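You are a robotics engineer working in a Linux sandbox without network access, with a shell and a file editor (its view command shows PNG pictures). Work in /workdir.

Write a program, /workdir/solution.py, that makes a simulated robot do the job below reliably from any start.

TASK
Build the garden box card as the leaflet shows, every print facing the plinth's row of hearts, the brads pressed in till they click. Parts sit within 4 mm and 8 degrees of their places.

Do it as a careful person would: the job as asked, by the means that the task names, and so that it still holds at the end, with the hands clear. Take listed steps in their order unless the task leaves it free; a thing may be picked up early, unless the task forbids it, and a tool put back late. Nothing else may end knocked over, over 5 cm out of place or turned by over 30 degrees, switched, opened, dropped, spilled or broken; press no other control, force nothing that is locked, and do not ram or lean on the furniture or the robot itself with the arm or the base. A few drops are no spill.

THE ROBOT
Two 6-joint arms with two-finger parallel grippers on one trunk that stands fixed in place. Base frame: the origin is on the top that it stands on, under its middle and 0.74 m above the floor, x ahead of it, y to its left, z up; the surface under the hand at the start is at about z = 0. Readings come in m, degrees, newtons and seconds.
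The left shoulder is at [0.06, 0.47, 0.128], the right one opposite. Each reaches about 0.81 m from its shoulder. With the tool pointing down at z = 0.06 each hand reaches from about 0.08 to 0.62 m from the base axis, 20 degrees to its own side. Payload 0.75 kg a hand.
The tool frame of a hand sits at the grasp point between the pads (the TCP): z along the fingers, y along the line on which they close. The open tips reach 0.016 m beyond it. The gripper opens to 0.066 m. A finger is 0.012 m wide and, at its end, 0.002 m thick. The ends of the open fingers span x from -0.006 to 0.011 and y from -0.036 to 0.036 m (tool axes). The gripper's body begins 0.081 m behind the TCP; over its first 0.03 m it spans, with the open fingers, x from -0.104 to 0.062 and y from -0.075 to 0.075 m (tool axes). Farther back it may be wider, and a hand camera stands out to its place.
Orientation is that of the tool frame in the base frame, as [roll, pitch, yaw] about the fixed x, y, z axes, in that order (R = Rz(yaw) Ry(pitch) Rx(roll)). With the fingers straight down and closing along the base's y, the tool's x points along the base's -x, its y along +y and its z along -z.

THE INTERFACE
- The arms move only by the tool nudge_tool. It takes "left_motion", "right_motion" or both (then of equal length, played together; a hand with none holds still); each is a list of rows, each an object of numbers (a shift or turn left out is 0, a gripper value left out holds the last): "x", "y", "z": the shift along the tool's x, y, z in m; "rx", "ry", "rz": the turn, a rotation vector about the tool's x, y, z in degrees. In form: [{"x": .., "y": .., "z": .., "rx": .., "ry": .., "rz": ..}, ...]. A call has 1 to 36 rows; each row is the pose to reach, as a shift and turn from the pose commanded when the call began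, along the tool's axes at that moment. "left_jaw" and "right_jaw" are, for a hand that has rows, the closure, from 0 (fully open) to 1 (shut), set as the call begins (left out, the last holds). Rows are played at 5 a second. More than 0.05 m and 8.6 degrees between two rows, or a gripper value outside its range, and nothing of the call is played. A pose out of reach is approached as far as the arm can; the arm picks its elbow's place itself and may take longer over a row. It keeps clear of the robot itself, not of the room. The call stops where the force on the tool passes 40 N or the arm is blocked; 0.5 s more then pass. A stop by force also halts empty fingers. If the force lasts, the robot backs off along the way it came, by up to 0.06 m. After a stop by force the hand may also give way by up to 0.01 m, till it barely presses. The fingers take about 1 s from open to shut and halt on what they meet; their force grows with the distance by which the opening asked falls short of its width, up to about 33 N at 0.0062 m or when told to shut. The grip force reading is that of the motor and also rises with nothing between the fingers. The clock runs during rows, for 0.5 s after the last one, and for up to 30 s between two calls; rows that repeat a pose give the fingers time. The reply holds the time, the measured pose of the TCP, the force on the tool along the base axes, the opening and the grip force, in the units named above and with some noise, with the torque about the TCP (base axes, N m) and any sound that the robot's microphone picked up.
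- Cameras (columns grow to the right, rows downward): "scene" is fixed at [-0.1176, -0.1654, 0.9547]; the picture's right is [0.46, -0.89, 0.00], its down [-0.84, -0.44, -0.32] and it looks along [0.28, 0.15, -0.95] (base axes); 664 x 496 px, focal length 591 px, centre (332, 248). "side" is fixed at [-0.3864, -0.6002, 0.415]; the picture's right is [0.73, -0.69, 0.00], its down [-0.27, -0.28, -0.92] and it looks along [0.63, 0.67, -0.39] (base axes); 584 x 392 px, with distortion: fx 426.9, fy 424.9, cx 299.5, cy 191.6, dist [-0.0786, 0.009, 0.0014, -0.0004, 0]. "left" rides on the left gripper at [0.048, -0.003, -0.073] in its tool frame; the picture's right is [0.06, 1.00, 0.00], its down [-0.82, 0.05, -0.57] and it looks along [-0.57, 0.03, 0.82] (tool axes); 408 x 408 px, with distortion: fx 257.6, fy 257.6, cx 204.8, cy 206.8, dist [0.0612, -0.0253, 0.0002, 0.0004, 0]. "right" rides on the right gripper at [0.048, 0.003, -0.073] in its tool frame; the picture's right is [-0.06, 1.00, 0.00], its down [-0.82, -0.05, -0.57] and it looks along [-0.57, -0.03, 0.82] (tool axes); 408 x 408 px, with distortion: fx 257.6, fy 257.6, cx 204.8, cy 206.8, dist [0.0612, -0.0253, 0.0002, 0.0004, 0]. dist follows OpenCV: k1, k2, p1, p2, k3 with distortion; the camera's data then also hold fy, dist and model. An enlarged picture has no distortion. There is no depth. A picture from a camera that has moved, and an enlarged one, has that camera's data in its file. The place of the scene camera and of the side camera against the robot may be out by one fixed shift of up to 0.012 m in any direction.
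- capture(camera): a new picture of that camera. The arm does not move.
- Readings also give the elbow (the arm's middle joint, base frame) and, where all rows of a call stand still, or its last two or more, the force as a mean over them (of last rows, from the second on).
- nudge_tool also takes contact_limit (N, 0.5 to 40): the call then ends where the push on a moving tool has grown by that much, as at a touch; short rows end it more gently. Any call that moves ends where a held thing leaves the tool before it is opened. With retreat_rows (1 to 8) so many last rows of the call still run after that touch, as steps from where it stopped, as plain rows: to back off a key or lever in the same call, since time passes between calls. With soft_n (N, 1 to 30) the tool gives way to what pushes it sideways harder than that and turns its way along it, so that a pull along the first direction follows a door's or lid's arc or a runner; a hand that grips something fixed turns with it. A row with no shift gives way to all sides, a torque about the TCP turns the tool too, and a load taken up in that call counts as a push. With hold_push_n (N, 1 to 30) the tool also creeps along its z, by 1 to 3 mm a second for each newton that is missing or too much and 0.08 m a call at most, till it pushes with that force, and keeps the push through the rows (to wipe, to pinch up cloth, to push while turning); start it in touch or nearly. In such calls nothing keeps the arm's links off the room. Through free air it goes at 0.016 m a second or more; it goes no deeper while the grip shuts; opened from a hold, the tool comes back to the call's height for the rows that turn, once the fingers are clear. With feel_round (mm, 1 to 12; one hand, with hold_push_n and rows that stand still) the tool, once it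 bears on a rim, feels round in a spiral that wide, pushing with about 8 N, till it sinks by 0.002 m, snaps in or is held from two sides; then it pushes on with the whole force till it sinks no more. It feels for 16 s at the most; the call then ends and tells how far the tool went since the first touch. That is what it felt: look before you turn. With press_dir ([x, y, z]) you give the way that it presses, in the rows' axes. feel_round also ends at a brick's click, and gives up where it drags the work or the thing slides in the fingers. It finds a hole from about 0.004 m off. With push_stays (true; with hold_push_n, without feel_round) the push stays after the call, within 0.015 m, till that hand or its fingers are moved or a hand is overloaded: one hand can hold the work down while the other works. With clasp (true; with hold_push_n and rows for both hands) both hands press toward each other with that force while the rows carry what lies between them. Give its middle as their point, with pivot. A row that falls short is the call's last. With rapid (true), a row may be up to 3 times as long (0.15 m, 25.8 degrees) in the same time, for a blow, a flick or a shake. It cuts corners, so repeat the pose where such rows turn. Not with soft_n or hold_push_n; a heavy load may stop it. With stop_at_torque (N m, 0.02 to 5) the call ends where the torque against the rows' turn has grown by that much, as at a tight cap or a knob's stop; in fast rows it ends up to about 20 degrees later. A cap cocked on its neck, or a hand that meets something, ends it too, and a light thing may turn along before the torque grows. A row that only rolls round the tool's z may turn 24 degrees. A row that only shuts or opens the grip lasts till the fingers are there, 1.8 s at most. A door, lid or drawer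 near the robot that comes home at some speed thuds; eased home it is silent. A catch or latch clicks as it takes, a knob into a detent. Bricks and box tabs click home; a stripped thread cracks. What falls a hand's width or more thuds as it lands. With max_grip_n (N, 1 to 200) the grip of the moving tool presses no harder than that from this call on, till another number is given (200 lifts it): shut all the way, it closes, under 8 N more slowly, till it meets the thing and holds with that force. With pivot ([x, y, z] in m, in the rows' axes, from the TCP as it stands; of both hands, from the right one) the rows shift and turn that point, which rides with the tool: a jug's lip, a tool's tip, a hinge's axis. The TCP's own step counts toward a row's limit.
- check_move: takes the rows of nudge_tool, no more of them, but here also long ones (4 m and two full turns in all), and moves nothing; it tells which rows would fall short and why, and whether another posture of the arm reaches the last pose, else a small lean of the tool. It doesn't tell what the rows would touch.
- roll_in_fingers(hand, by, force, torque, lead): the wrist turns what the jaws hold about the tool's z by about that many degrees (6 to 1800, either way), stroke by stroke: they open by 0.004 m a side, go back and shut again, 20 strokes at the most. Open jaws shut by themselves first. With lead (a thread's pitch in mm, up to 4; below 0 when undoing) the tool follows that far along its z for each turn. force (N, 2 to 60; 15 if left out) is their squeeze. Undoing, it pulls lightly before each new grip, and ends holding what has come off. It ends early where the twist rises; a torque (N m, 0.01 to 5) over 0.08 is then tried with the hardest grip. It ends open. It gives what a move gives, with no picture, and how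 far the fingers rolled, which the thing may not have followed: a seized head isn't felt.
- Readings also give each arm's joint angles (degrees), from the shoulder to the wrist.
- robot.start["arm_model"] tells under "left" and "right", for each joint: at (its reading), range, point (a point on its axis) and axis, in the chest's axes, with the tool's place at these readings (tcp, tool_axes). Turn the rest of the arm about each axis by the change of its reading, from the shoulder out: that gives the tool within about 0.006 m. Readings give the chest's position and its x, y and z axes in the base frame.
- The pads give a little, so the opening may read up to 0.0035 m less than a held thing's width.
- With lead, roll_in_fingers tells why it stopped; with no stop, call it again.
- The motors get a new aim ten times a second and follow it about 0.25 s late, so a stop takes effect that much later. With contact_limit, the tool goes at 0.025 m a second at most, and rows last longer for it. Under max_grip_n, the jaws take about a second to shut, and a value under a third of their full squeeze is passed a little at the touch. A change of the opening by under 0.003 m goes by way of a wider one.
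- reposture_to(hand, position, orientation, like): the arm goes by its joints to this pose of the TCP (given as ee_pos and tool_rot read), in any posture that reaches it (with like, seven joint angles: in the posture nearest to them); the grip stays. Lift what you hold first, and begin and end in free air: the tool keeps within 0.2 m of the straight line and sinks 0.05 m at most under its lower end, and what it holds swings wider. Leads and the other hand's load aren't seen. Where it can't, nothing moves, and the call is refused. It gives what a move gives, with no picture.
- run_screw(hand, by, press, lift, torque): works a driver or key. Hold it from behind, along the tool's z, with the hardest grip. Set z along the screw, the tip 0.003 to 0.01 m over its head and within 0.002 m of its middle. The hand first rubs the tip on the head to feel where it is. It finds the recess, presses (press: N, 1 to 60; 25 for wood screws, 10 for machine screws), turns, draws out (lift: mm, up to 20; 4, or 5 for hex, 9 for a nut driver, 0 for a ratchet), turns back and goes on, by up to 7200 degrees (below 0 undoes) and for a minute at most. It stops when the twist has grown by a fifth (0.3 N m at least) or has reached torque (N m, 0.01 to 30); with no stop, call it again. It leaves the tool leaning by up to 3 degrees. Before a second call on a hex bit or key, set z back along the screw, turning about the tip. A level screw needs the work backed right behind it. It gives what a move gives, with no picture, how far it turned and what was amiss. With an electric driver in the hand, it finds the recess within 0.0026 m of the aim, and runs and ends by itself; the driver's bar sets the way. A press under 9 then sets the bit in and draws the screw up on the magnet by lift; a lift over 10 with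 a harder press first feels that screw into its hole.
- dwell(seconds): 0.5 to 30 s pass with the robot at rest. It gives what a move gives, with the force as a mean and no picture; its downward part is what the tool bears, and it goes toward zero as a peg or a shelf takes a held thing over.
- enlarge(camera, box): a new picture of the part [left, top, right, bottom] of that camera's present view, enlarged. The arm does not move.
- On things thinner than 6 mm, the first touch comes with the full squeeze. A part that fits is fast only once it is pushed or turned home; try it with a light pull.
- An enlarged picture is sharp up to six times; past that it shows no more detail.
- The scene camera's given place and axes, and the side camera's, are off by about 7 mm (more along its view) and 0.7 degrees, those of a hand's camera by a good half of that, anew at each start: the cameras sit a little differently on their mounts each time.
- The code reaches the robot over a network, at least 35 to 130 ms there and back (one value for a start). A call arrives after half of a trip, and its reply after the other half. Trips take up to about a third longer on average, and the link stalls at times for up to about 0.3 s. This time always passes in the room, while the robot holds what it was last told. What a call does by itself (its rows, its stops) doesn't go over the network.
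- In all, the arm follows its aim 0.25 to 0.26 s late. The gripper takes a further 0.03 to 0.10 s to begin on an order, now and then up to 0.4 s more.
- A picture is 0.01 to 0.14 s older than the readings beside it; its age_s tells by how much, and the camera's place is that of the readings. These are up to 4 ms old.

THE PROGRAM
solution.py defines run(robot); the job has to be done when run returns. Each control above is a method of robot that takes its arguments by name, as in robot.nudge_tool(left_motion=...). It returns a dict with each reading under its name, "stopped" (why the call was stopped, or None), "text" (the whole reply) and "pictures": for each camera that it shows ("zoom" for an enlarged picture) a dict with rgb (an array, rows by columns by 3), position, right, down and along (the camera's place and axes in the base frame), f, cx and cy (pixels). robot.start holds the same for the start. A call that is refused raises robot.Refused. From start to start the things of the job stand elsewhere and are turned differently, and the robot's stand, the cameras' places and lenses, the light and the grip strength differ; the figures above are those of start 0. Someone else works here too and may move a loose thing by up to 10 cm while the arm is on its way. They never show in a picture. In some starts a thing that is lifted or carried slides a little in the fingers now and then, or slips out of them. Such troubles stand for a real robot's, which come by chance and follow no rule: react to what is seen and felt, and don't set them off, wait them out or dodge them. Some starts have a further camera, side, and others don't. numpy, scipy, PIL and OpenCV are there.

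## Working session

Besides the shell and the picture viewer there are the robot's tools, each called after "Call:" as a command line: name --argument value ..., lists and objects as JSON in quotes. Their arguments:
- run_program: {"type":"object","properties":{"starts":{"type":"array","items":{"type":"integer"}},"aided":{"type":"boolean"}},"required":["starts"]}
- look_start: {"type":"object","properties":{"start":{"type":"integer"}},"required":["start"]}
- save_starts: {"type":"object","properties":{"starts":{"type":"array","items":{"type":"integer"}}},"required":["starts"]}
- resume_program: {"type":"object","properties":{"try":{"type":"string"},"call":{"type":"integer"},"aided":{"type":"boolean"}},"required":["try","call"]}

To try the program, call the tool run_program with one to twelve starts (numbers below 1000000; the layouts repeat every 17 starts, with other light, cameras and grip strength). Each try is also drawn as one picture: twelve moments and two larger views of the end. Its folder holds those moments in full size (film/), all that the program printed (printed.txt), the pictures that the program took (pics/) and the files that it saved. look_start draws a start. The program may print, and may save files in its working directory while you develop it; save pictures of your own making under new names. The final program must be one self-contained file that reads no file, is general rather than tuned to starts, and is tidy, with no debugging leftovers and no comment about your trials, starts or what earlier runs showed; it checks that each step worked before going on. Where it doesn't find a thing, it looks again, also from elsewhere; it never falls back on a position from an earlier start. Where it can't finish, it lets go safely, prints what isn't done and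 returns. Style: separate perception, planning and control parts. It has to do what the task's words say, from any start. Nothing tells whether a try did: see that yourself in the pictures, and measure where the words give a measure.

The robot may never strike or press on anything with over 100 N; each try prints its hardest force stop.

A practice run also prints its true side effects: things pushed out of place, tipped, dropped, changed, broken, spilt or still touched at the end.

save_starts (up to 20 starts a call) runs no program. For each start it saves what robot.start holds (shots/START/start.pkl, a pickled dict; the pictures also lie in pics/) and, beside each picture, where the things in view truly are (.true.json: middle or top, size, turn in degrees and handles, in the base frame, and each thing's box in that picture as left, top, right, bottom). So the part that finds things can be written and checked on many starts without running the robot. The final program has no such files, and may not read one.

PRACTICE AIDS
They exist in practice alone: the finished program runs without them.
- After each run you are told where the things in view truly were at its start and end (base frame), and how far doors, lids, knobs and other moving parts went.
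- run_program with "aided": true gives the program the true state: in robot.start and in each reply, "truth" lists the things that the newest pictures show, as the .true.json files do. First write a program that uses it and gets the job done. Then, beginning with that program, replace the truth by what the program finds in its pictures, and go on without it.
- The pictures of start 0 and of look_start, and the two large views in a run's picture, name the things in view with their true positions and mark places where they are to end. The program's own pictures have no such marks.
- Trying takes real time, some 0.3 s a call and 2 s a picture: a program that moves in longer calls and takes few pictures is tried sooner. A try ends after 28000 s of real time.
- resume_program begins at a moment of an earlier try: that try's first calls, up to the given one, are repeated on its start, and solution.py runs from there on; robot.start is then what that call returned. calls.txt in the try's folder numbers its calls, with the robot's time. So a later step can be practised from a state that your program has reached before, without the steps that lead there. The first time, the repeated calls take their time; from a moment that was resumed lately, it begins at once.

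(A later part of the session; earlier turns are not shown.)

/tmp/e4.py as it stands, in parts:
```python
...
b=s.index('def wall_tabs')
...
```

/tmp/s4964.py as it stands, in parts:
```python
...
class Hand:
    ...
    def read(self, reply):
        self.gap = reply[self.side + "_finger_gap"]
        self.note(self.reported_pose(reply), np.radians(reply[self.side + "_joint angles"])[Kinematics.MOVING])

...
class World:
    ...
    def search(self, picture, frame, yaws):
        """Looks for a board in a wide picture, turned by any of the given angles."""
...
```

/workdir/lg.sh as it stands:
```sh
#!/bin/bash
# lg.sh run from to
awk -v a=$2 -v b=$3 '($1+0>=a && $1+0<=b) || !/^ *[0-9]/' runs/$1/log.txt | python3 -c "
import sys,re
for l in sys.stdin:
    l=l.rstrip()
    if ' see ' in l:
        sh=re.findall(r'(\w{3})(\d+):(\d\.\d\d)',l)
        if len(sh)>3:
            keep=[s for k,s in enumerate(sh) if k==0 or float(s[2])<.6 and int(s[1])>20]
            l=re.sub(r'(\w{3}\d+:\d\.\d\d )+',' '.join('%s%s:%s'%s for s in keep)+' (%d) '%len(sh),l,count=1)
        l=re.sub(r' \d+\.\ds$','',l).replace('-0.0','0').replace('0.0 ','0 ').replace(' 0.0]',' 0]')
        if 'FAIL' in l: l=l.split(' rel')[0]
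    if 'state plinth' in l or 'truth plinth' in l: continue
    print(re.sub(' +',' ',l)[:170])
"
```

```bash
cd /workdir; python3 an.py 019_start | cut -c1-420
```

```text
##### runs/019_start1/log.txt
   179 hill 35 calls, fails 1 grips 1.3 tries 1 [-0.4 -0.4 0.1 -0.5 -0.1 0.2]
   245 orange flower 62 calls, fails 0 grips 1.3 tries 4 [-0.2 -0.7 -0.0 0.4 -0.0 0.7]
   373 meadow 36 calls, fails 1 grips 1.5 tries 1 [-0.0 0.4 0.0 0.5 -0.0 -0.3]
   441 left wall 32 calls, fails 1 grips 1.5 tries 1 [-0.2 -1.6 0.0 0.3 0.2 0.3]
   473 right wall 36 calls, fails 2 grips 1.5 tries 1 [0.2 -0.6 -0.1 0.2 0.1 -0.0]
   509 roof 39 calls, fails 5 grips 50.8 tries 2 [-0.0 0.1 -0.2 0.5 0.1 -0.0]
   548 brad 1 40 calls, fails 4 grips 16.0 sights 2 snaps 1 right angle 0 at [352.1 -240.6 6.9] axis [-0.   -0.01  1.  ] hole 45 spin 20 0.2s [-1.8 -0.5 -0.4 0.3 0.2 -0.4]
   588 brad 2 54 calls, fails 3 grips 15.8 sights 2 snaps 1 right angle -20 at [246.9 -412.0 6.9] axis [-0. -0.  1.] hole 0 spin 119 1.4s [-1.4 -1.0 -0.3 0.0 0.2 -0.2]
   642 brad 3 45 calls, fails 0 grips 16.2 sights 2 snaps 1 left angle 20 at [18.2 -131.7 8.1] axis [0. 0. 1.] hole -45 spin 59 0.8s [-0.9 -1.1 -0.5 0.2 0.1 -0.0]
   ok findi:9 calib:11 calib:11 turni:22 sky:33 tree:35 cloud:29 sun:29 pink :31 butte:32 red f:34 banne:32 clear:2
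##### runs/019_start2/log.txt
   32 turning the plinth 49 calls, fails 3 grips 40.7 40.7   37 LOST plinth
   266 orange flower 45 calls, fails 0 grips 1.2 tries 2 [-0.1 -0.4 0.0 0.3 -0.1 0.3]
   342 red flower 29 calls, fails 1 grips 1.2 tries 1 [0.5 0.1 0.2 -2.4 0.0 -0.5]
   426 left wall 32 calls, fails 1 grips 1.5 tries 1 [0.1 -1.1 0.1 0.5 0.0 0.4]
   458 right wall 35 calls, fails 1 grips 1.5 tries 1 [0.6 -0.6 0.0 -0.0 -0.1 -0.2]
   493 roof 48 calls, fails 3 grips 50.8 tries 4 [0.2 -0.1 -0.1 0.4 -0.1 0.1]
   541 brad 1 40 calls, fails 0 grips 16.1 sights 2 snaps 1 left angle 0 at [81.8 -67.2 7.9] axis [0.01 0.   1.  ] hole -45 spin 59 0.1s [0.1 -0.1 -0.0 0.7 -0.1 0.1]
   581 brad 2 35 calls, fails 10 grips 16.2 sights 2 snaps 0 right angle 0 at [332.2 -212.1 7.7] axis [0. 0. 1.] hole 45 spin 0 0.2s  <run_path>.Trouble: the brad 2 cannot be seen from any side
   ok findi:9 calib:11 calib:12 sky:32 tree:34 cloud:29 sun:29 hill:26 pink :35 butte:31 meado:28 banne:27
##### runs/019_start3/log.txt
   50 sky 47 calls, fails 0 grips 1.1 tries 2 [0.2 -1.5 -0.0 -0.3 0.0 0.2]
   193 hill 32 calls, fails 1 grips 1.1 tries 1 [-0.5 -0.3 0.1 0.5 -0.2 0.5]
   225 pink flower 65 calls, fails 0 grips 1.1 tries 4 [0.3 -0.5 0.1 0.7 -0.0 0.6]
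   353 red flower 31 calls, fails 1 grips 1.1 tries 1 [0.1 -0.2 0.0 -1.8 0.0 0.2]
   384 meadow 44 calls, fails 2 grips 1.1 tries 2 [0.3 -0.3 -0.1 0.1 -0.1 -0.4]
   428 banner 32 calls, fails 1 grips 1.1 tries 1 [0.3 0.6 -0.1 0.5 -0.1 0.2]
   460 left wall 92 calls, fails 5 grips 1.5 1.5 1.5 tries 3 [-0.2 -2.1 0.2 0.2 0.2 0.1] <run_path>.Trouble: the left wall does not sit right
   ok findi:9 calib:11 calib:11 turni:19 tree:34 cloud:30 sun:32 orang:34 butte:29
##### runs/019_start5/log.txt
   0 finding the things 9 calls, fails 1 grips  
   114 cloud 39 calls, fails 0 grips 1.9 tries 2 [0.3 -0.5 0.1 -0.1 -0.0 -0.2]
   217 pink flower 83 calls, fails 0 grips 1.1 tries 6 [-0.0 8.9 -2.0 0.2 -0.3 0.9] <run_path>.Trouble: the pink flower does not go into its slot
   ok calib:11 calib:11 turni:19 sky:32 tree:32 sun:30 hill:34
##### runs/019_start6/log.txt
   111 cloud 41 calls, fails 0 grips 1.8 tries 2 [0.3 -0.3 0.1 -0.2 0.0 -0.2]
   215 pink flower 45 calls, fails 0 grips 1.5 tries 2 [-0.1 -0.2 0.0 0.1 -0.0 0.3]
   290 butterfly 38 calls, fails 0 grips 2.0 tries 2 [-0.1 -0.5 -0.0 -0.2 -0.0 -0.1]
   328 red flower 29 calls, fails 1 grips 1.3 tries 1 [-0.0 -0.3 -0.0 -0.8 0.0 0.6]
   443 right wall 29 calls, fails 1 grips 1.5 tries 1 [0.4 -0.6 0.2 -0.0 0.0 -0.2]
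   472 roof 38 calls, fails 2 grips 51.0 tries 2 [0.5 -0.0 -0.0 0.4 -0.1 0.2]
   510 brad 1 74 calls, fails 0 grips sights 10 snaps 0 right angle 0 at [287.3 -292.5 8.4] axis [ 0.01 -0.01  1.  ] hole 45 spin 0 0.3s; right angle 0 at [287.3 -292.5 8.3] axis [ 0.01 -0.    1.  ] hole 45 spin 0 0.3s; right angle 0 at [287.3 -292.6 8.2] axis [ 0.01 -0.    1.  ] hole 45 spin 0 0.3s; right angle 0 at [287.2 -292.4 8.2] axis [ 0.01 -0.01  1.  ] hole 45 spin 0 0.2s; right angle 0 at [287.1 -292.5 8.3] 
   ok findi:9 calib:11 calib:11 turni:21 sky:32 tree:27 sun:37 hill:26 orang:30 meado:32 banne:27 left :27
```

```bash
cd /workdir && ./lg.sh 019_start5 217 300
```

```text
 217 see 77 right -> plinth OK pli499:0.98 (6) rel [0 -0.1 0 0 0 0] own [0 -0.1 0 0 0 0]
 217 offset hill [-0.2 -0.6 0.1 -0.1 -0.2 0.3]
 217 == pink flower sim 326 real 391
 219 see 78 right -> right rack OK rig127:1.00 (6) rel [0.2 0.2 0.4 0.1 0 0] own [0.2 -0.1 0 0 0 0]
 219 plan pink flower right [0.0 -0.0 43.0] tilt -20.0 early 0
 222 see 79 right -> right rack OK rig38:0.87 (6) rel [-0.2 0.2 0.1 0.1 0 -0.1] own [0 0 0 0 0 0]
 224 settle right 1 [-1.6 0.3 -2.7] -> [0.4 -0.1 0.4]
 226 settle right 1 [0.2 -0.6 -1.2] -> [0.1 0.6 1.0]
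 228 gap right [0.0] [1.1] 27.6
 229 touch right err [-2.3 -1.7 0.3] F [0.2, -0.7, -2.0] gap 0.0011
 232 gap left [66.0] [66.1] 0.0
 233 see 80 left -> plinth OK pli498:0.97 (6) rel [1.2 0.5 0.4 0 -0.1 0] own [0.2 -0.1 0 0 0 0]
 237 see 81 left -> plinth OK pli498:0.96 (4) rel [0 0 0 0 0 0] own [0 0 0 0 0 0]
 237 see 82 left -> pink flower OK pin117:0.88 rel [0.7 -1.2 0.2 0.3 -0.3 0.6] own [0.6 -1.1 0 0.3 -0.3 0.6]
 238 see 83 right -> plinth OK pli191:0.89 (4) rel [-0.8 -0.6 0.3 0.1 0 0.1] own [-0.2 0.1 0 0 0 0]
 238 see 84 right -> pink flower OK pin64:0.97 rel [0.1 -0.2 -0.1 -0.3 -0.1 -0.2] own [0.2 -0.2 -0.1 -0.3 -0.1 -0.2]
 246 settle right 7 [1.7 -3.0 0.8 1.7 -3.0 0.8] -> [1.2 -1.5 -0.2 1.2 -1.5 -0.1]
 247 touch right err [0.3 -1.3 1.6] F [0.6, -1.3, 0.6] gap 0.0011
 247 offset pink flower [1.2 7.6 -0.3 -0.0 0.2 -0.1]
 248 touch right err [0.7 -0.6 5.8] F [0.4, -1.5, 3.0] gap 0.0011
 249 see 85 left -> plinth OK pli493:0.96 (4) rel [-0.3 -0.1 0 0 0 0] own [-0.3 -0.1 0 0 0 0]
 249 see 86 left -> pink flower OK pin99:0.90 rel [0.1 -0.7 0 0 -0.1 0.1] own [0.1 -0.7 0 0 -0.1 0.1]
 249 offset pink flower [0.7 4.1 -1.1 0.3 -0.0 -0.3]
 250 touch right err [-0.1 1.4 -2.5] F [0.4, 1.1, -2.6] gap 0.0011
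 252 see 87 left -> plinth OK pli495:0.97 (4) rel [0 0 0 0 0 0] own [0 0 0 0 0 0]
 252 see 88 left -> pink flower OK pin119:0.86 rel [0 0.3 -0.1 0.1 -0.1 0] own [0 0.2 0 0.1 -0.1 0]
 253 see 89 right -> plinth OK pli180:0.92 (4) rel [0.1 0.3 0.1 0.1 0 0] own [0 0 0 0 0 0]
 253 see 90 right -> pink flower OK pin64:0.95 rel [0 0 0 0 0 0] own [0 0 0 0 0 0]
 256 settle right 2 [-1.8 3.0 0.2 -1.8 3.0 0.2] -> [0.2 -0.0 0.2 0.2 -0.0 0.2]
 257 touch right err [-0.2 0.9 6.1] F [0.5, 0.8, 2.1] gap 0.0011
 257 offset pink flower [-1.5 12.0 0.1 0.0 -0.1 -0.5]
 258 see 91 left -> plinth OK pli490:0.96 (4) rel [0 0.1 0 0 0 0] own [0 0.1 0 0 0 0]
 258 see 92 left -> pink flower OK pin110:0.86 rel [0.2 0 0 0.1 -0.1 0.1] own [0.2 0 0 0 -0.1 0.1]
 258 offset pink flower [-1.3 12.0 0.2 0.1 -0.1 -0.5]
 259 touch right err [0.0 0.5 1.2] F [0.3, 1.4, -1.5] gap 0.0011
 261 see 93 left -> plinth OK pli498:0.96 (5) rel [0 0 0 0 0 0] own [0 0 0 0 0 0]
 261 see 94 left -> pink flower OK pin119:0.87 rel [0 0 0 0 -0.1 -0.1] own [0 0 0 0 -0.1 -0.1]
 262 see 95 right -> plinth OK pli181:0.92 (4) rel [0.2 0 0 0 0 0] own [0 0 0 0 0 0]
 262 see 96 right -> pink flower OK pin64:0.94 rel [0 0 0 -0.1 0 0] own [0 0 0 -0.1 0 0]
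 266 settle right 3 [-2.3 7.3 -1.0 -2.3 7.1 -1.0] -> [-0.8 0.7 -0.4 -0.8 0.7 -0.4]
 267 touch right err [0.9 0.8 4.2] F [0.0, -0.9, 9.2] gap 0.0011
 267 offset pink flower [-1.3 10.2 -0.2 0.1 -0.1 -0.5]
 268 see 97 left -> plinth OK pli490:0.96 (4) rel [-0.1 0.1 0 0 0 0] own [-0.1 0.1 0 0 0 0]
 268 see 98 left -> pink flower OK pin107:0.89 rel [0.2 -0.1 0 0 0 0.4] own [0.2 -0.1 0 0 0 0.4]
 268 offset pink flower [-0.9 10.0 -0.2 0.1 -0.2 -0.1]
 269 touch right err [0.1 0.4 -1.3] F [0.2, 0.6, -2.1] gap 0.0011
 271 see 99 left -> plinth OK pli492:0.96 (4) rel [0 0 0 0 0 0] own [0 0 0 0 0 0]
 271 see 100 left -> pink flower OK pin118:0.87 rel [0 0 0 0 -0.1 0] own [0 0 0 0 -0.1 0]
 272 see 101 right -> plinth OK pli192:0.89 (4) rel [-0.1 -0.1 0.3 0 0 0] own [0 0 0 0 0 0]
 272 see 102 right -> pink flower OK pin64:1.00 rel [0 0 0 0 0 0] own [0 0 0 0 0 0]
 274 settle right 1 [-1.8 1.7 0.6 -1.8 1.7 0.6] -> [-0.3 -0.2 -0.1 -0.3 -0.2 -0.1]
 275 touch right err [0.0 0.4 3.6] F [0.1, -2.6, 7.1] gap 0.0011
 275 offset pink flower [-0.6 9.6 -1.1 0.2 0.1 -0.2]
 276 touch right err [1.5 2.4 10.0] F [0.0, -3.9, 11.9] gap 0.0011
 277 see 103 left -> plinth OK pli493:0.96 (4) rel [-0.3 0.1 0 0 0 0] own [-0.3 0.1 0 0 0 0]
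 277 see 104 left -> pink flower OK pin104:0.91 rel [2.6 -0.5 0 0 0 2.6] own [2.6 -0.5 0 0 0 2.6]
 277 offset pink flower [0.2 8.5 -1.8 0.4 -0.1 1.6]
 278 touch right err [-0.6 -0.3 0.8] F [0.0, 0.9, -2.6] gap 0.0011
 280 see 105 left -> plinth OK pli498:0.97 (5) rel [-0.1 0 0 0 0 0] own [-0.1 0 0 0 0 0]
 280 see 106 left -> pink flower OK pin117:0.83 rel [-0.1 0.4 -0.2 0 0 0.2] own [0 0.3 0 0 0 0.2]
 281 see 107 right -> plinth OK pli165:0.92 (5) rel [0.1 0.1 0 0 0 0] own [0 0 0 0 0 0]
 281 see 108 right -> pink flower OK pin56:0.93 rel [0 0 0 0 0 0] own [0 0 0 0 0 0]
 285 settle right 3 [-1.5 3.3 1.3 -1.5 3.3 1.3] -> [-0.2 0.2 0.1 -0.2 0.2 0.1]
 286 touch right err [0.3 -0.1 6.5] F [-0.9, -2.8, 9.4] gap 0.0011
 286 offset pink flower [-0.7 12.5 1.2 0.1 -0.3 -0.8]
 287 see 109 left -> plinth OK pli488:0.95 (4) rel [-0.2 -0.1 0 0 0 0] own [-0.2 -0.1 0 0 0 0]
 287 see 110 left -> pink flower OK pin111:0.86 rel [0.7 -0.2 0 0 -0.1 0.9] own [0.7 -0.2 0 0 0 0.9]
 287 offset pink flower [0.4 12.3 1.1 0.1 -0.3 0.1]
 288 touch right err [-0.7 -0.5 0.4] F [-0.1, 1.3, -2.3] gap 0.0011
 290 see 111 left -> plinth OK pli498:0.96 (4) rel [0 0 0 0 0 0] own [0 0 0 0 0 0]
 290 see 112 left -> pink flower OK pin117:0.85 rel [-0.3 0.2 -0.1 0 0 -0.1] own [-0.2 0.2 0 0 0 -0.1]
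 291 see 113 right -> plinth OK pli165:0.92 (5) rel [0 0.1 0 0 0 0] own [0 0 0 0 0 0]
 291 see 114 right -> pink flower OK pin56:0.89 rel [0 0 0 0 0 0] own [0 0 0 0 0 0]
 296 settle right 4 [1.9 -2.6 1.1 1.9 -2.6 1.0] -> [0.4 -1.2 -0.0 0.4 -1.2 -0.0]
 297 touch right err [-0.0 0.5 3.7] F [0.2, -3.0, 10.6] gap 0.0011
 297 offset pink flower [-0.8 9.7 -1.5 -0.1 -0.0 -0.3]
 298 touch right err [2.0 1.6 10.2] F [0.2, -4.7, 13.0] gap 0.0015
 299 see 115 left -> plinth OK pli497:0.95 (4) rel [-0.3 0.1 0 0 0 0] own [-0.3 0.1 0 0 0 0]
 299 see 116 left -> pink flower OK pin106:0.89 rel [1.7 -0.2 0 0 0 1.7] own [1.7 -0.2 0 0 0 1.7]
 299 offset pink flower [-0.0 8.9 -2.0 0.2 -0.3 0.9]
 300 touch right err [-0.6 -0.6 1.5] F [0.6, 1.6, -2.4] gap 0.0015
 300 Traceback (most recent call last):
 File "solution.py", line 2402, in run
 try: step(); status(B)
 ~~~~^^
 File "solution.py", line 2258, in <lambda>
 yield name, lambda name=name: self.insist(self.build_card, world.cards[name])
 ~~~~~~~~~~~^^^^^^^^^^^^^^^^^^^^^^^^^^^^^^^^^^^^
 File "solution.py", line 1915, in insist
 return step(*arguments)
 File "solution.py", line 2109, in build_card
 self.seat_card(arm, card)
 ~~~~~~~~~~~~~~^^^^^^^^^^^
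 File "solution.py", line 2093, in seat_card
 raise Trouble("the " + card.name + " does not go into its slot")
<run_path>.Trouble: the pink flower does not go into its slot
```

```bash
cd /workdir && ./lg.sh 019_start6 510 545; ./lg.sh 019_start2 581 620
```

```text
 510 see 206 left -> plinth OK pli23:1.00 (15) rel [0 0 0 0 0 0] own [0 0 0 0 0 0]
 510 see 207 left -> left wall OK lef68:0.91 rel [0 0 0 0 0 0] own [0 0 0 0 0 0]
 510 see 208 left -> right wall OK rig134:0.98 rel [0 0 0 -0.1 0 0] own [0 0 0 -0.1 0 0]
 510 see 209 left -> roof OK roo143:0.98 rel [0.5 0 0 0 0 0] own [0.5 0 0 0 0 0]
 510 offset roof [0.5 -0.0 -0.0 0.4 -0.1 0.2]
 510 == brad 1 sim 794 real 1004
 513 sight right [302.8 -290.8 11.0] {90: (170, 0.922), 44: (140, 0.913), 0: (0, 0.862), 180: (0, 0.812)}
 515 sight right [302.8 -290.8 11.0] {0: (0, 0.932), 44: (330, 0.891), 90: (260, 0.831), 180: (0, 0.802)}
 515 see 210 right -> brad 1 OK bra88:0.98 rel [-0.1 -0.6 0.6 1.5 -0.2 0.4] own [-0.1 -0.6 0.4 1.5 -0.2 0.4]
 515 bradplan right angle 0 at [287.3 -292.5 8.4] axis [ 0.01 -0.01 1. ] hole 45 spin 0 0.3s
 518 see 211 right -> brad 1 OK bra88:0.94 rel [-1.6 2.5 -0.1 -0.1 0.2 0] own [-1.5 2.4 0 -0.1 0.2 0]
 520 see 212 right -> brad 1 OK bra88:0.93 rel [0 -0.2 -0.1 -0.1 0.2 0.4] own [-0.1 -0.1 -0.1 -0.1 0.2 0.4]
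 520 settle right 0 [0.3 -0.1 -1.7] -> [0.3 -0.1 -1.7]
 521 STOPPED stopped in row 6 (right hand): the force on the tool passed its limit at 44 N (the readings are from after the stop); the commanded pose is now the measured 
 523 gap right [31.0] [30.7] 0.0
 524 touch right err [0.3 0.2 1.8] F [0.1, -0.4, -2.6] gap 0.0307
 525 LOST brad 1
 527 sight right [287.5 -295.2 11.0] {90: (180, 0.885), 44: (150, 0.858), 0: (0, 0.813), 180: (0, 0.754)}
 529 sight right [287.5 -295.2 11.0] {0: (0, 0.934), 44: (320, 0.899), 90: (250, 0.847), 180: (0, 0.802)}
 529 see 213 right -> brad 1 OK bra88:0.98 rel [-0.1 -0.5 0.5 1.5 -0.3 1.6] own [-0.2 -0.5 0.3 1.5 -0.3 1.6]
 529 bradplan right angle 0 at [287.3 -292.5 8.3] axis [ 0.01 -0. 1. ] hole 45 spin 0 0.3s
 532 see 214 right -> brad 1 OK bra87:0.97 rel [-1.4 2.5 -0.1 -0.3 0.4 -0.8] own [-1.4 2.3 0 -0.3 0.4 -0.8]
 534 see 215 right -> brad 1 OK bra88:0.93 rel [-0.1 0 0 0 0.2 0.8] own [-0.1 0 0 0 0.3 0.8]
 534 settle right 0 [0.7 -0.3 -2.0] -> [0.7 -0.3 -2.0]
 535 STOPPED stopped in row 6 (right hand): the force on the tool passed its limit at 48 N (the readings are from after the stop); the commanded pose is now the measured 
 537 gap right [31.0] [31.0] 0.0
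 538 touch right err [-0.1 -0.5 -0.4] F [0.0, 0.1, -3.2] gap 0.031
 539 LOST brad 1
 541 sight right [287.4 -295.3 11.0] {90: (180, 0.876), 44: (160, 0.852), 0: (0, 0.806), 180: (0, 0.748)}
 543 sight right [287.4 -295.3 11.0] {0: (0, 0.937), 44: (320, 0.899), 90: (250, 0.845), 180: (0, 0.808)}
 543 see 216 right -> brad 1 OK bra88:0.98 rel [-0.1 -0.4 0.3 1.5 -0.3 0.6] own [-0.2 -0.4 0.2 1.4 -0.3 0.6]
 543 bradplan right angle 0 at [287.3 -292.6 8.2] axis [ 0.01 -0. 1. ] hole 45 spin 0 0.3s
 File "solution.py", line 2402, in run
 try: step(); status(B)
 ~~~~^^
 File "solution.py", line 2261, in <lambda>
 yield brad.name, lambda brad=brad: self.insist(self.build_brad, brad)
 ~~~~~~~~~~~^^^^^^^^^^^^^^^^^^^^^^^
 File "solution.py", line 1920, in insist
 return step(*arguments)
 File "solution.py", line 2246, in build_brad
 self.take_brad(brad, holes)
 ~~~~~~~~~~~~~~^^^^^^^^^^^^^
 File "solution.py", line 2190, in take_brad
 self.grasp(arm, brad, plan.grip, BradPlan.OPEN, 18 * MM)
 ~~~~~~~~~~^^^^^^^^^^^^^^^^^^^^^^^^^^^^^^^^^^^^^^^^^^^^^^
 File "solution.py", line 1963, in grasp
 raise Lost(bearer)
<run_path>.Lost: the brad 1 is not where it was

 581 see 241 right -> plinth OK pli47:1.00 (11) rel [0.2 0 0.1 0 0 0] own [0 0 0 0 0 0]
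 581 see 242 right -> left wall OK lef99:0.91 rel [0 0 0 -0.8 0 0] own [0 0 0 -0.8 0 0]
 581 see 243 right -> right wall OK rig117:0.85 rel [0 0 0 0 0 0] own [0 0 0 0 0 0]
 581 see 244 right -> roof OK roo146:0.95 bra94:0.99 rel [0.1 0 0.1 0 0 0] own [0.1 0 0 0 0 0]
 581 offset roof [0.1 -0.1 -0.0 0.7 -0.1 0.1]
 581 == brad 2 sim 925 real 1152
 584 sight right [334.2 -216.5 11.0] {0: (0, 0.963), 44: (230, 0.92), 90: (180, 0.853), 180: (0, 0.815)}
 586 sight right [334.2 -216.5 11.0] {0: (0, 0.952), 44: (320, 0.911), 90: (280, 0.856), 180: (0, 0.814)}
 586 see 245 right -> brad 2 OK bra88:0.97 rel [-0.1 0.3 -0.4 1.1 0 3.5] own [-0.1 0.3 -0.3 1.1 0 3.5]
 586 bradplan right angle 0 at [332.2 -212.1 7.7] axis [0. 0. 1.] hole 45 spin 0 0.2s
 589 see 246 right -> brad 2 OK bra86:0.98 rel [-1.2 -2.2 -0.3 0 1.3 1.5] own [-1.1 -2.1 -0.2 0 1.3 1.5]
 591 see 247 right -> brad 2 OK bra86:0.99 rel [-0.2 0 0.1 0 0.7 -0.2] own [-0.1 0 0 0 0.7 -0.3]
 592 settle right 1 [-1.7 0.4 -3.2] -> [-1.1 0.6 0.5]
 593 settle right 0 [0.9 0.2 0.8] -> [0.9 0.2 0.8]
 595 gap right [0.0] [16.2] 33.0
 596 touch right err [0.5 0.3 -1.9] F [1.0, 0.5, -3.0] gap 0.0162
 599 see 248 left -> plinth OK hil23:0.83 lef26:0.50 (12) rel [0.3 -1.3 0.1 -0.1 0 -0.2] own [0 0 0 0 0 0]
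 599 see 249 left -> left wall FAIL lef26:0.58
 599 see 250 left -> right wall OK rig128:0.88 rel [0 0 0 -0.2 0 0] own [0 0 0 -0.2 0 0]
 599 see 251 left -> roof OK roo127:0.95 bra94:0.91 rel [-0.3 0 0 -0.1 0 0] own [-0.3 0 0 -0.1 0 0]
 602 see 252 right -> roof OK roo106:0.88 bra94:1.00 rel [0.2 -1.0 -0.4 -0.1 -0.2 0] own [0 0 0 0 0 0]
 602 see 253 right -> brad 2 OK bra37:1.00 rel [0.9 0.1 -1.6 0 1.2 0] own [0.9 0.1 -1.6 0 1.2 0]
 603 touch right err [-1.2 0.5 0.3] F [-0.5, -4.7, -1.2] gap 0.0162
 604 see 254 left -> roof OK roo82:0.99 rel [0 0.1 -0.1 -0.2 0 0] own [0 0 -0.1 -0.1 0 0]
 604 see 255 left -> brad 2 OK bra34:0.94 rel [0.9 -0.2 2.0 -0.1 -0.4 0] own [0.9 -0.1 1.8 -0.1 -0.4 0]
 610 settle right 6 [-1.3 -0.5 4.3] -> [0.0 0.3 0.7]
 611 touch right err [-0.2 -0.2 -0.3] F [0.0, 3.3, 1.1] gap 0.0162
 612 see 256 left -> roof OK roo61:0.92 rel [-0.6 -0.2 0 -0.1 0 -0.3] own [-0.6 -0.2 0 0 0 -0.3]
 612 see 257 left -> brad 2 FAIL 
 612 see 258 left -> brad 2 FAIL 
 612 see 259 left -> brad 2 FAIL 
 614 see 260 left -> roof OK roo56:1.00 rel [0.4 -0.1 0.2 -0.1 -0.1 0] own [0.1 0 0 0 0 0]
 614 see 261 left -> brad 2 FAIL 
 614 see 262 left -> brad 2 FAIL 
 614 see 263 left -> brad 2 FAIL 
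 616 see 264 left -> roof OK roo48:0.98 rel [0.1 -0.2 -0.4 -0.1 0 -0.1] own [0 0 0 0 0 0]
 616 see 265 left -> brad 2 FAIL bra13:0.69
 616 see 266 left -> brad 2 FAIL 
 616 see 267 left -> brad 2 FAIL 
 616 Traceback (most recent call last):
 File "solution.py", line 2402, in run
 try: step(); status(B)
 ~~~~^^
 File "solution.py", line 2261, in <lambda>
 yield brad.name, lambda brad=brad: self.insist(self.build_brad, brad)
 ~~~~~~~~~~~^^^^^^^^^^^^^^^^^^^^^^^
 File "solution.py", line 1915, in insist
 return step(*arguments)
 File "solution.py", line 2248, in build_brad
 self.seat_brad(self.arms[self.plans[brad].side], brad)
 ~~~~~~~~~~~~~~^^^^^^^^^^^^^^^^^^^^^^^^^^^^^^^^^^^^^^^^
 File "solution.py", line 2219, in seat_brad
 watch.measure(roof, around)
 ~~~~~~~~~~~~~^^^^^^^^^^^^^^
 File "solution.py", line 1895, in measure
 self.move_on()
 ~~~~~~~~~~~~^^
 File "solution.py", line 1876, in move_on
 raise Trouble("the " + self.part.name + " cannot be seen from any side")
<run_path>.Trouble: the brad 2 cannot be seen from any side
```

```bash
cd /workdir && python3 - <<'EOF'
import cv2, numpy as np
def tile(fs,out,h=520):
    ims=[cv2.imread(f) for f in fs]; ims=[cv2.resize(i,(int(i.shape[1]*h/i.shape[0]),h)) for i in ims]
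    cv2.imwrite(out,np.hstack(ims))
tile(['runs/019_start6/o210.jpg','runs/019_start6/o211.jpg','runs/019_start6/o212.jpg'],'/tmp/a.png')
tile(['runs/019_start2/o255.jpg','runs/019_start2/o257.jpg','runs/019_start2/o265.jpg'],'/tmp/b.png')
tile(['runs/019_start5/o088.jpg','runs/019_start5/o092.jpg','runs/019_start5/o104.jpg'],'/tmp/c.png')
EOF
ls runs/019_start6/film | head -20; cat > /workdir/tile.py <<'EOF'
import cv2, numpy as np, sys
fs=sys.argv[2:]; h=520 if len(fs)<=3 else 400
ims=[cv2.imread(f) for f in fs]; ims=[cv2.resize(i,(int(i.shape[1]*h/i.shape[0]),h)) for i in ims]
rows=[np.hstack(ims[k:k+4]) for k in range(0,len(ims),4)]; w=max(r.shape[1] for r in rows)
cv2.imwrite(sys.argv[1],np.vstack([np.pad(r,((0,0),(0,w-r.shape[1]),(0,0))) for r in rows]))
EOF
```

```text
00_0s.png
01_36s.png
02_73s.png
03_102s.png
04_150s.png
05_219s.png
06_305s.png
07_429s.png
08_593s.png
09_699s.png
10_822s.png
11_935s.png
```

View /tmp/a.png

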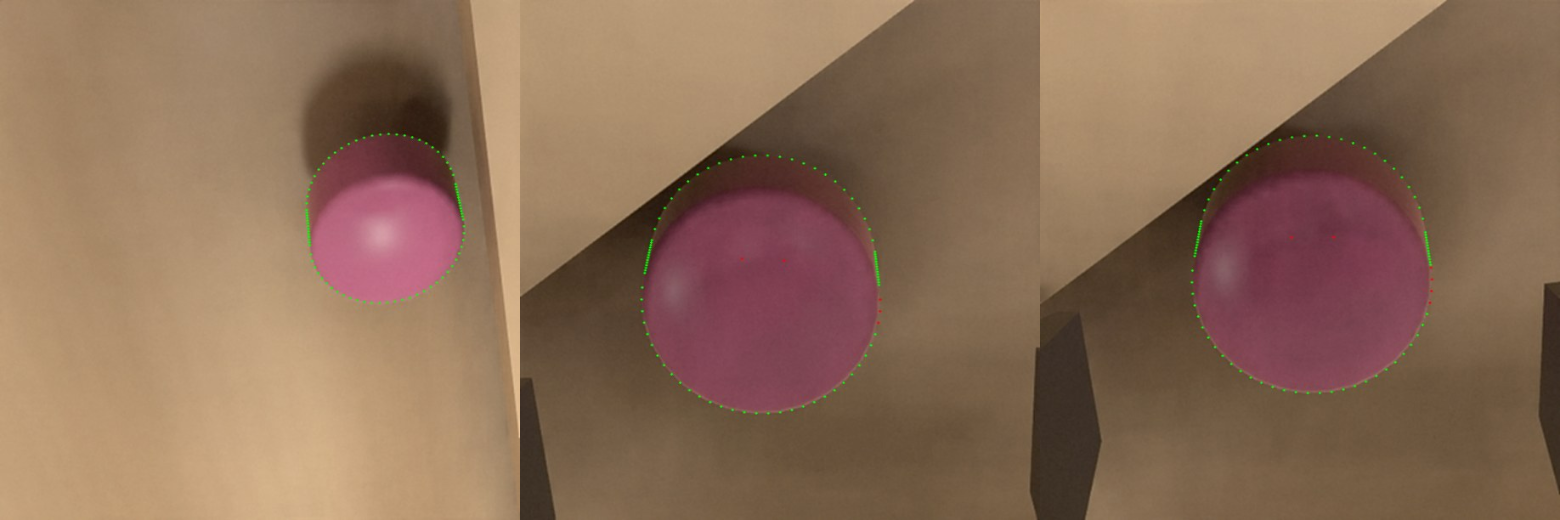

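View /tmp/b.png

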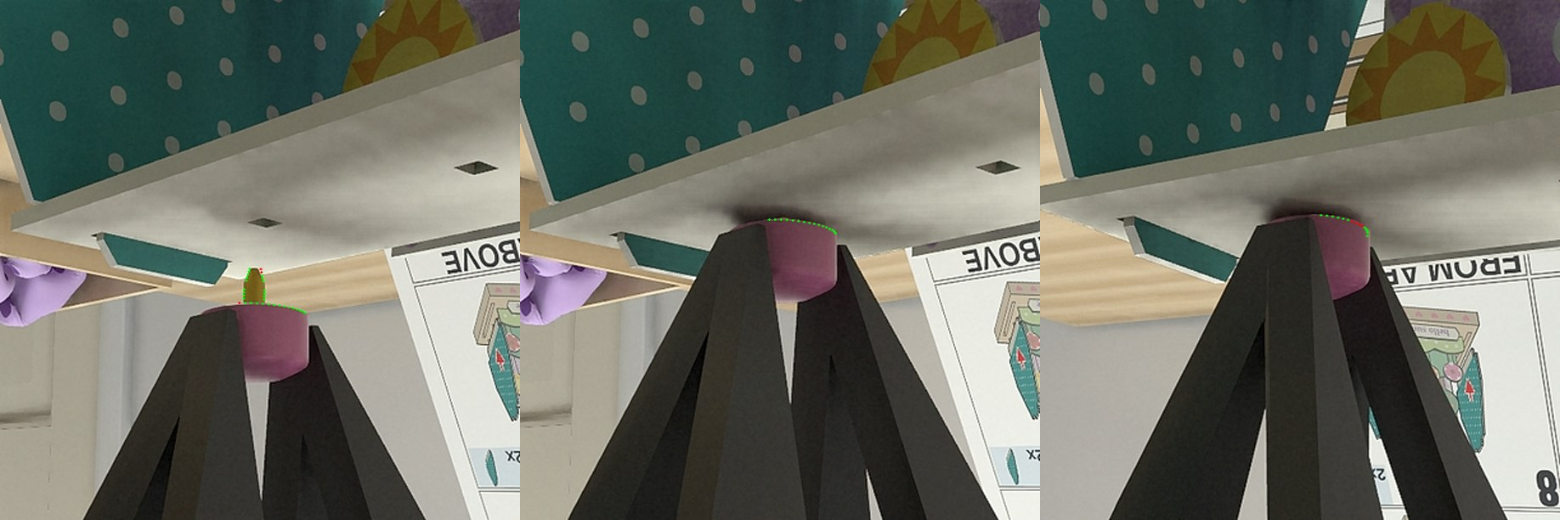

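View /tmp/c.png

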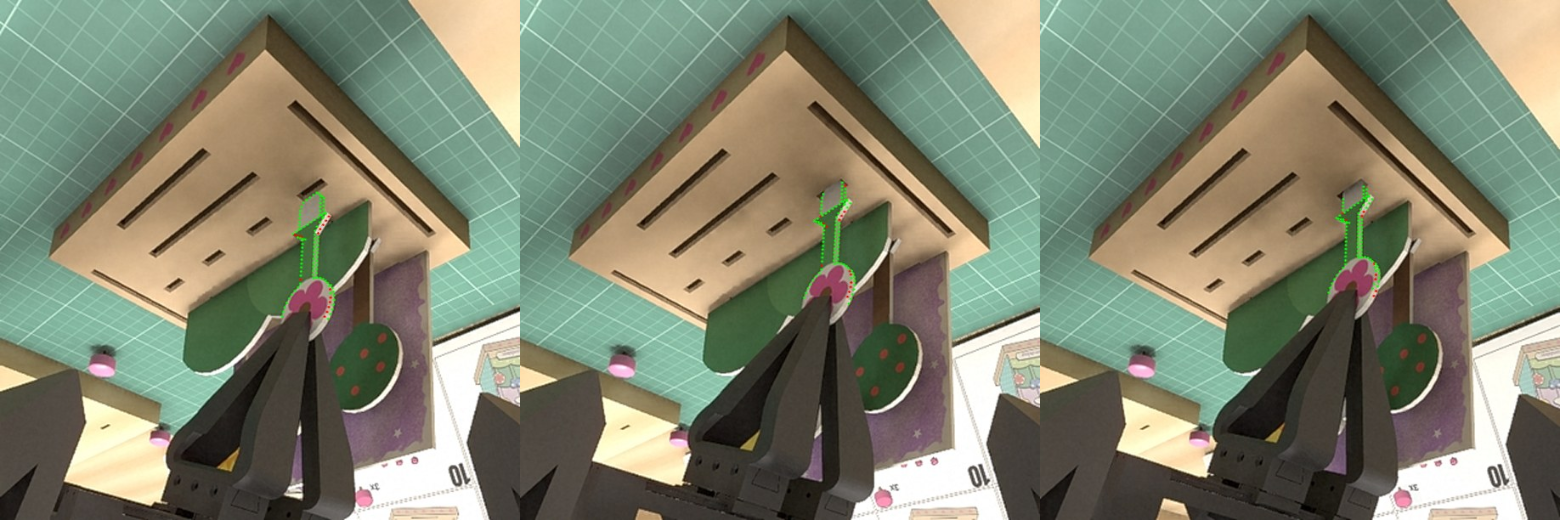

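```bash
cd /workdir && cat > ins.py <<'EOF'
import re,glob,sys
rows=[]
for f in sorted(sum([glob.glob('runs/%s*/log.txt'%p) for p in sys.argv[1:]],[])):
    L=open(f).read().split('\n'); name=None
    for i,l in enumerate(L):
        if ' == ' in l: name=re.search('== (.*) sim',l).group(1)
        m=re.search(r'settle (\w+) (\d+) \[.*\] -> \[(.*)\]',l)
        if m and len(m.group(3).split())==6 and name not in('roof',):
            seq=[]
            for x in L[i+1:i+30]:
                if 'offset' in x: seq.append(re.search(r'\[(.*)\]',x).group(1).split()[:3])
                if 'gap ' in x[:12] or 'settle' in x: break
                if 'offset' in x and len(seq)>=2: break
            rows.append((f[5:16],name,m.group(2),m.group(3).split()[:3],seq))
ok=[r for r in rows if r[4] and float(r[4][-1][1])<3 or r[1] in('banner','meadow') and float(r[4][-1][1])<9]
print(len(rows),len(ok))
for r in rows:
    if r not in ok: print(r[0],r[1],r[2],' '.join(r[3]),'|',' | '.join(' '.join(s) for s in r[4]))
EOF
python3 ins.py 017 019
```

```text
121 89
017_start0/ tree 6 0.4 -1.4 -0.5 | -1.3 9.8 -0.6 | -0.1 3.6 -0.5
017_start0/ tree 2 0.0 -0.2 0.5 | -1.5 10.5 -1.0 | -0.7 10.2 -1.0
017_start0/ hill 4 0.2 0.9 0.4 | -0.3 7.8 -0.2
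017_start0/ pink flower 7 -0.1 1.5 0.3 | -1.1 11.1 0.2 | -1.2 10.8 -0.0
017_start10 hill 4 -0.0 -1.1 0.4 | -0.4 7.2 -0.4
017_start10 pink flower 5 -0.1 -1.2 -0.2 | -1.8 12.9 -0.2 | -2.6 13.1 -0.4
017_start4/ hill 8 0.0 -0.5 -0.7 | 1.1 10.4 -0.1
017_start4/ butterfly 7 -0.7 1.1 -0.4 | -1.8 10.6 -0.1 | -1.6 10.6 -0.1
019_start1/ hill 8 -0.3 0.4 0.4 | -0.2 6.1 -0.5
019_start1/ orange flower 3 -0.7 0.5 -0.0 | -1.1 10.1 -0.4 | -0.7 9.9 -0.3
019_start1/ orange flower 0 -0.1 0.5 -0.3 | -2.6 11.8 -1.2 | -1.7 11.6 -1.2
019_start1/ orange flower 7 -0.6 -1.0 -0.7 | -1.5 11.8 -1.1 | -1.5 11.3 -1.1
019_start2/ hill 0 0.6 -0.3 -0.1 | 0.0 9.5 -0.7
019_start2/ orange flower 4 -0.0 0.6 -0.3 | -1.2 10.2 -0.7 | -0.6 10.3 -0.6
019_start3/ sky 8 0.3 1.0 -0.5 | 1.7 10.8 -1.0 | 1.8 10.9 -0.8
019_start3/ hill 6 -0.1 -0.5 0.3 | -0.0 8.0 -0.1
019_start3/ pink flower 4 0.4 -1.0 -0.2 | -2.6 12.9 -1.4 | -2.9 12.6 -1.4
019_start3/ pink flower 4 -0.9 0.1 0.2 | -2.8 12.4 -0.5 | -2.1 11.8 -0.5
019_start3/ pink flower 4 -1.1 1.3 -0.3 | -0.4 8.7 0.2 | 0.8 7.6 -0.8
019_start3/ meadow 6 -0.3 -0.6 0.1 | -0.2 10.7 0.1 | 0.0 11.2 -0.1
019_start5/ cloud 5 -0.8 1.1 -0.1 | -2.6 10.8 -1.7 | -0.9 10.5 -1.4
019_start5/ hill 7 -1.2 -1.1 -0.4 | 0.4 9.3 0.1
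019_start5/ pink flower 7 1.2 -1.5 -0.2 | 1.2 7.6 -0.3 | 0.7 4.1 -1.1
019_start5/ pink flower 2 0.2 -0.0 0.2 | -1.5 12.0 0.1 | -1.3 12.0 0.2
019_start5/ pink flower 3 -0.8 0.7 -0.4 | -1.3 10.2 -0.2 | -0.9 10.0 -0.2
019_start5/ pink flower 1 -0.3 -0.2 -0.1 | -0.6 9.6 -1.1 | 0.2 8.5 -1.8
019_start5/ pink flower 3 -0.2 0.2 0.1 | -0.7 12.5 1.2 | 0.4 12.3 1.1
019_start5/ pink flower 4 0.4 -1.2 -0.0 | -0.8 9.7 -1.5 | -0.0 8.9 -2.0
019_start6/ cloud 6 -0.7 -1.4 -0.0 | -1.3 10.1 -0.9 | -0.4 10.0 -0.7
019_start6/ hill 1 0.0 0.1 0.1 | 0.3 9.4 -0.1
019_start6/ pink flower 5 0.1 -0.2 0.0 | -0.0 10.6 -0.3 | 0.1 10.7 -0.4
019_start6/ butterfly 2 0.2 -0.3 -0.5 | -1.5 10.1 -1.1 | -0.0 9.2 -1.2
```

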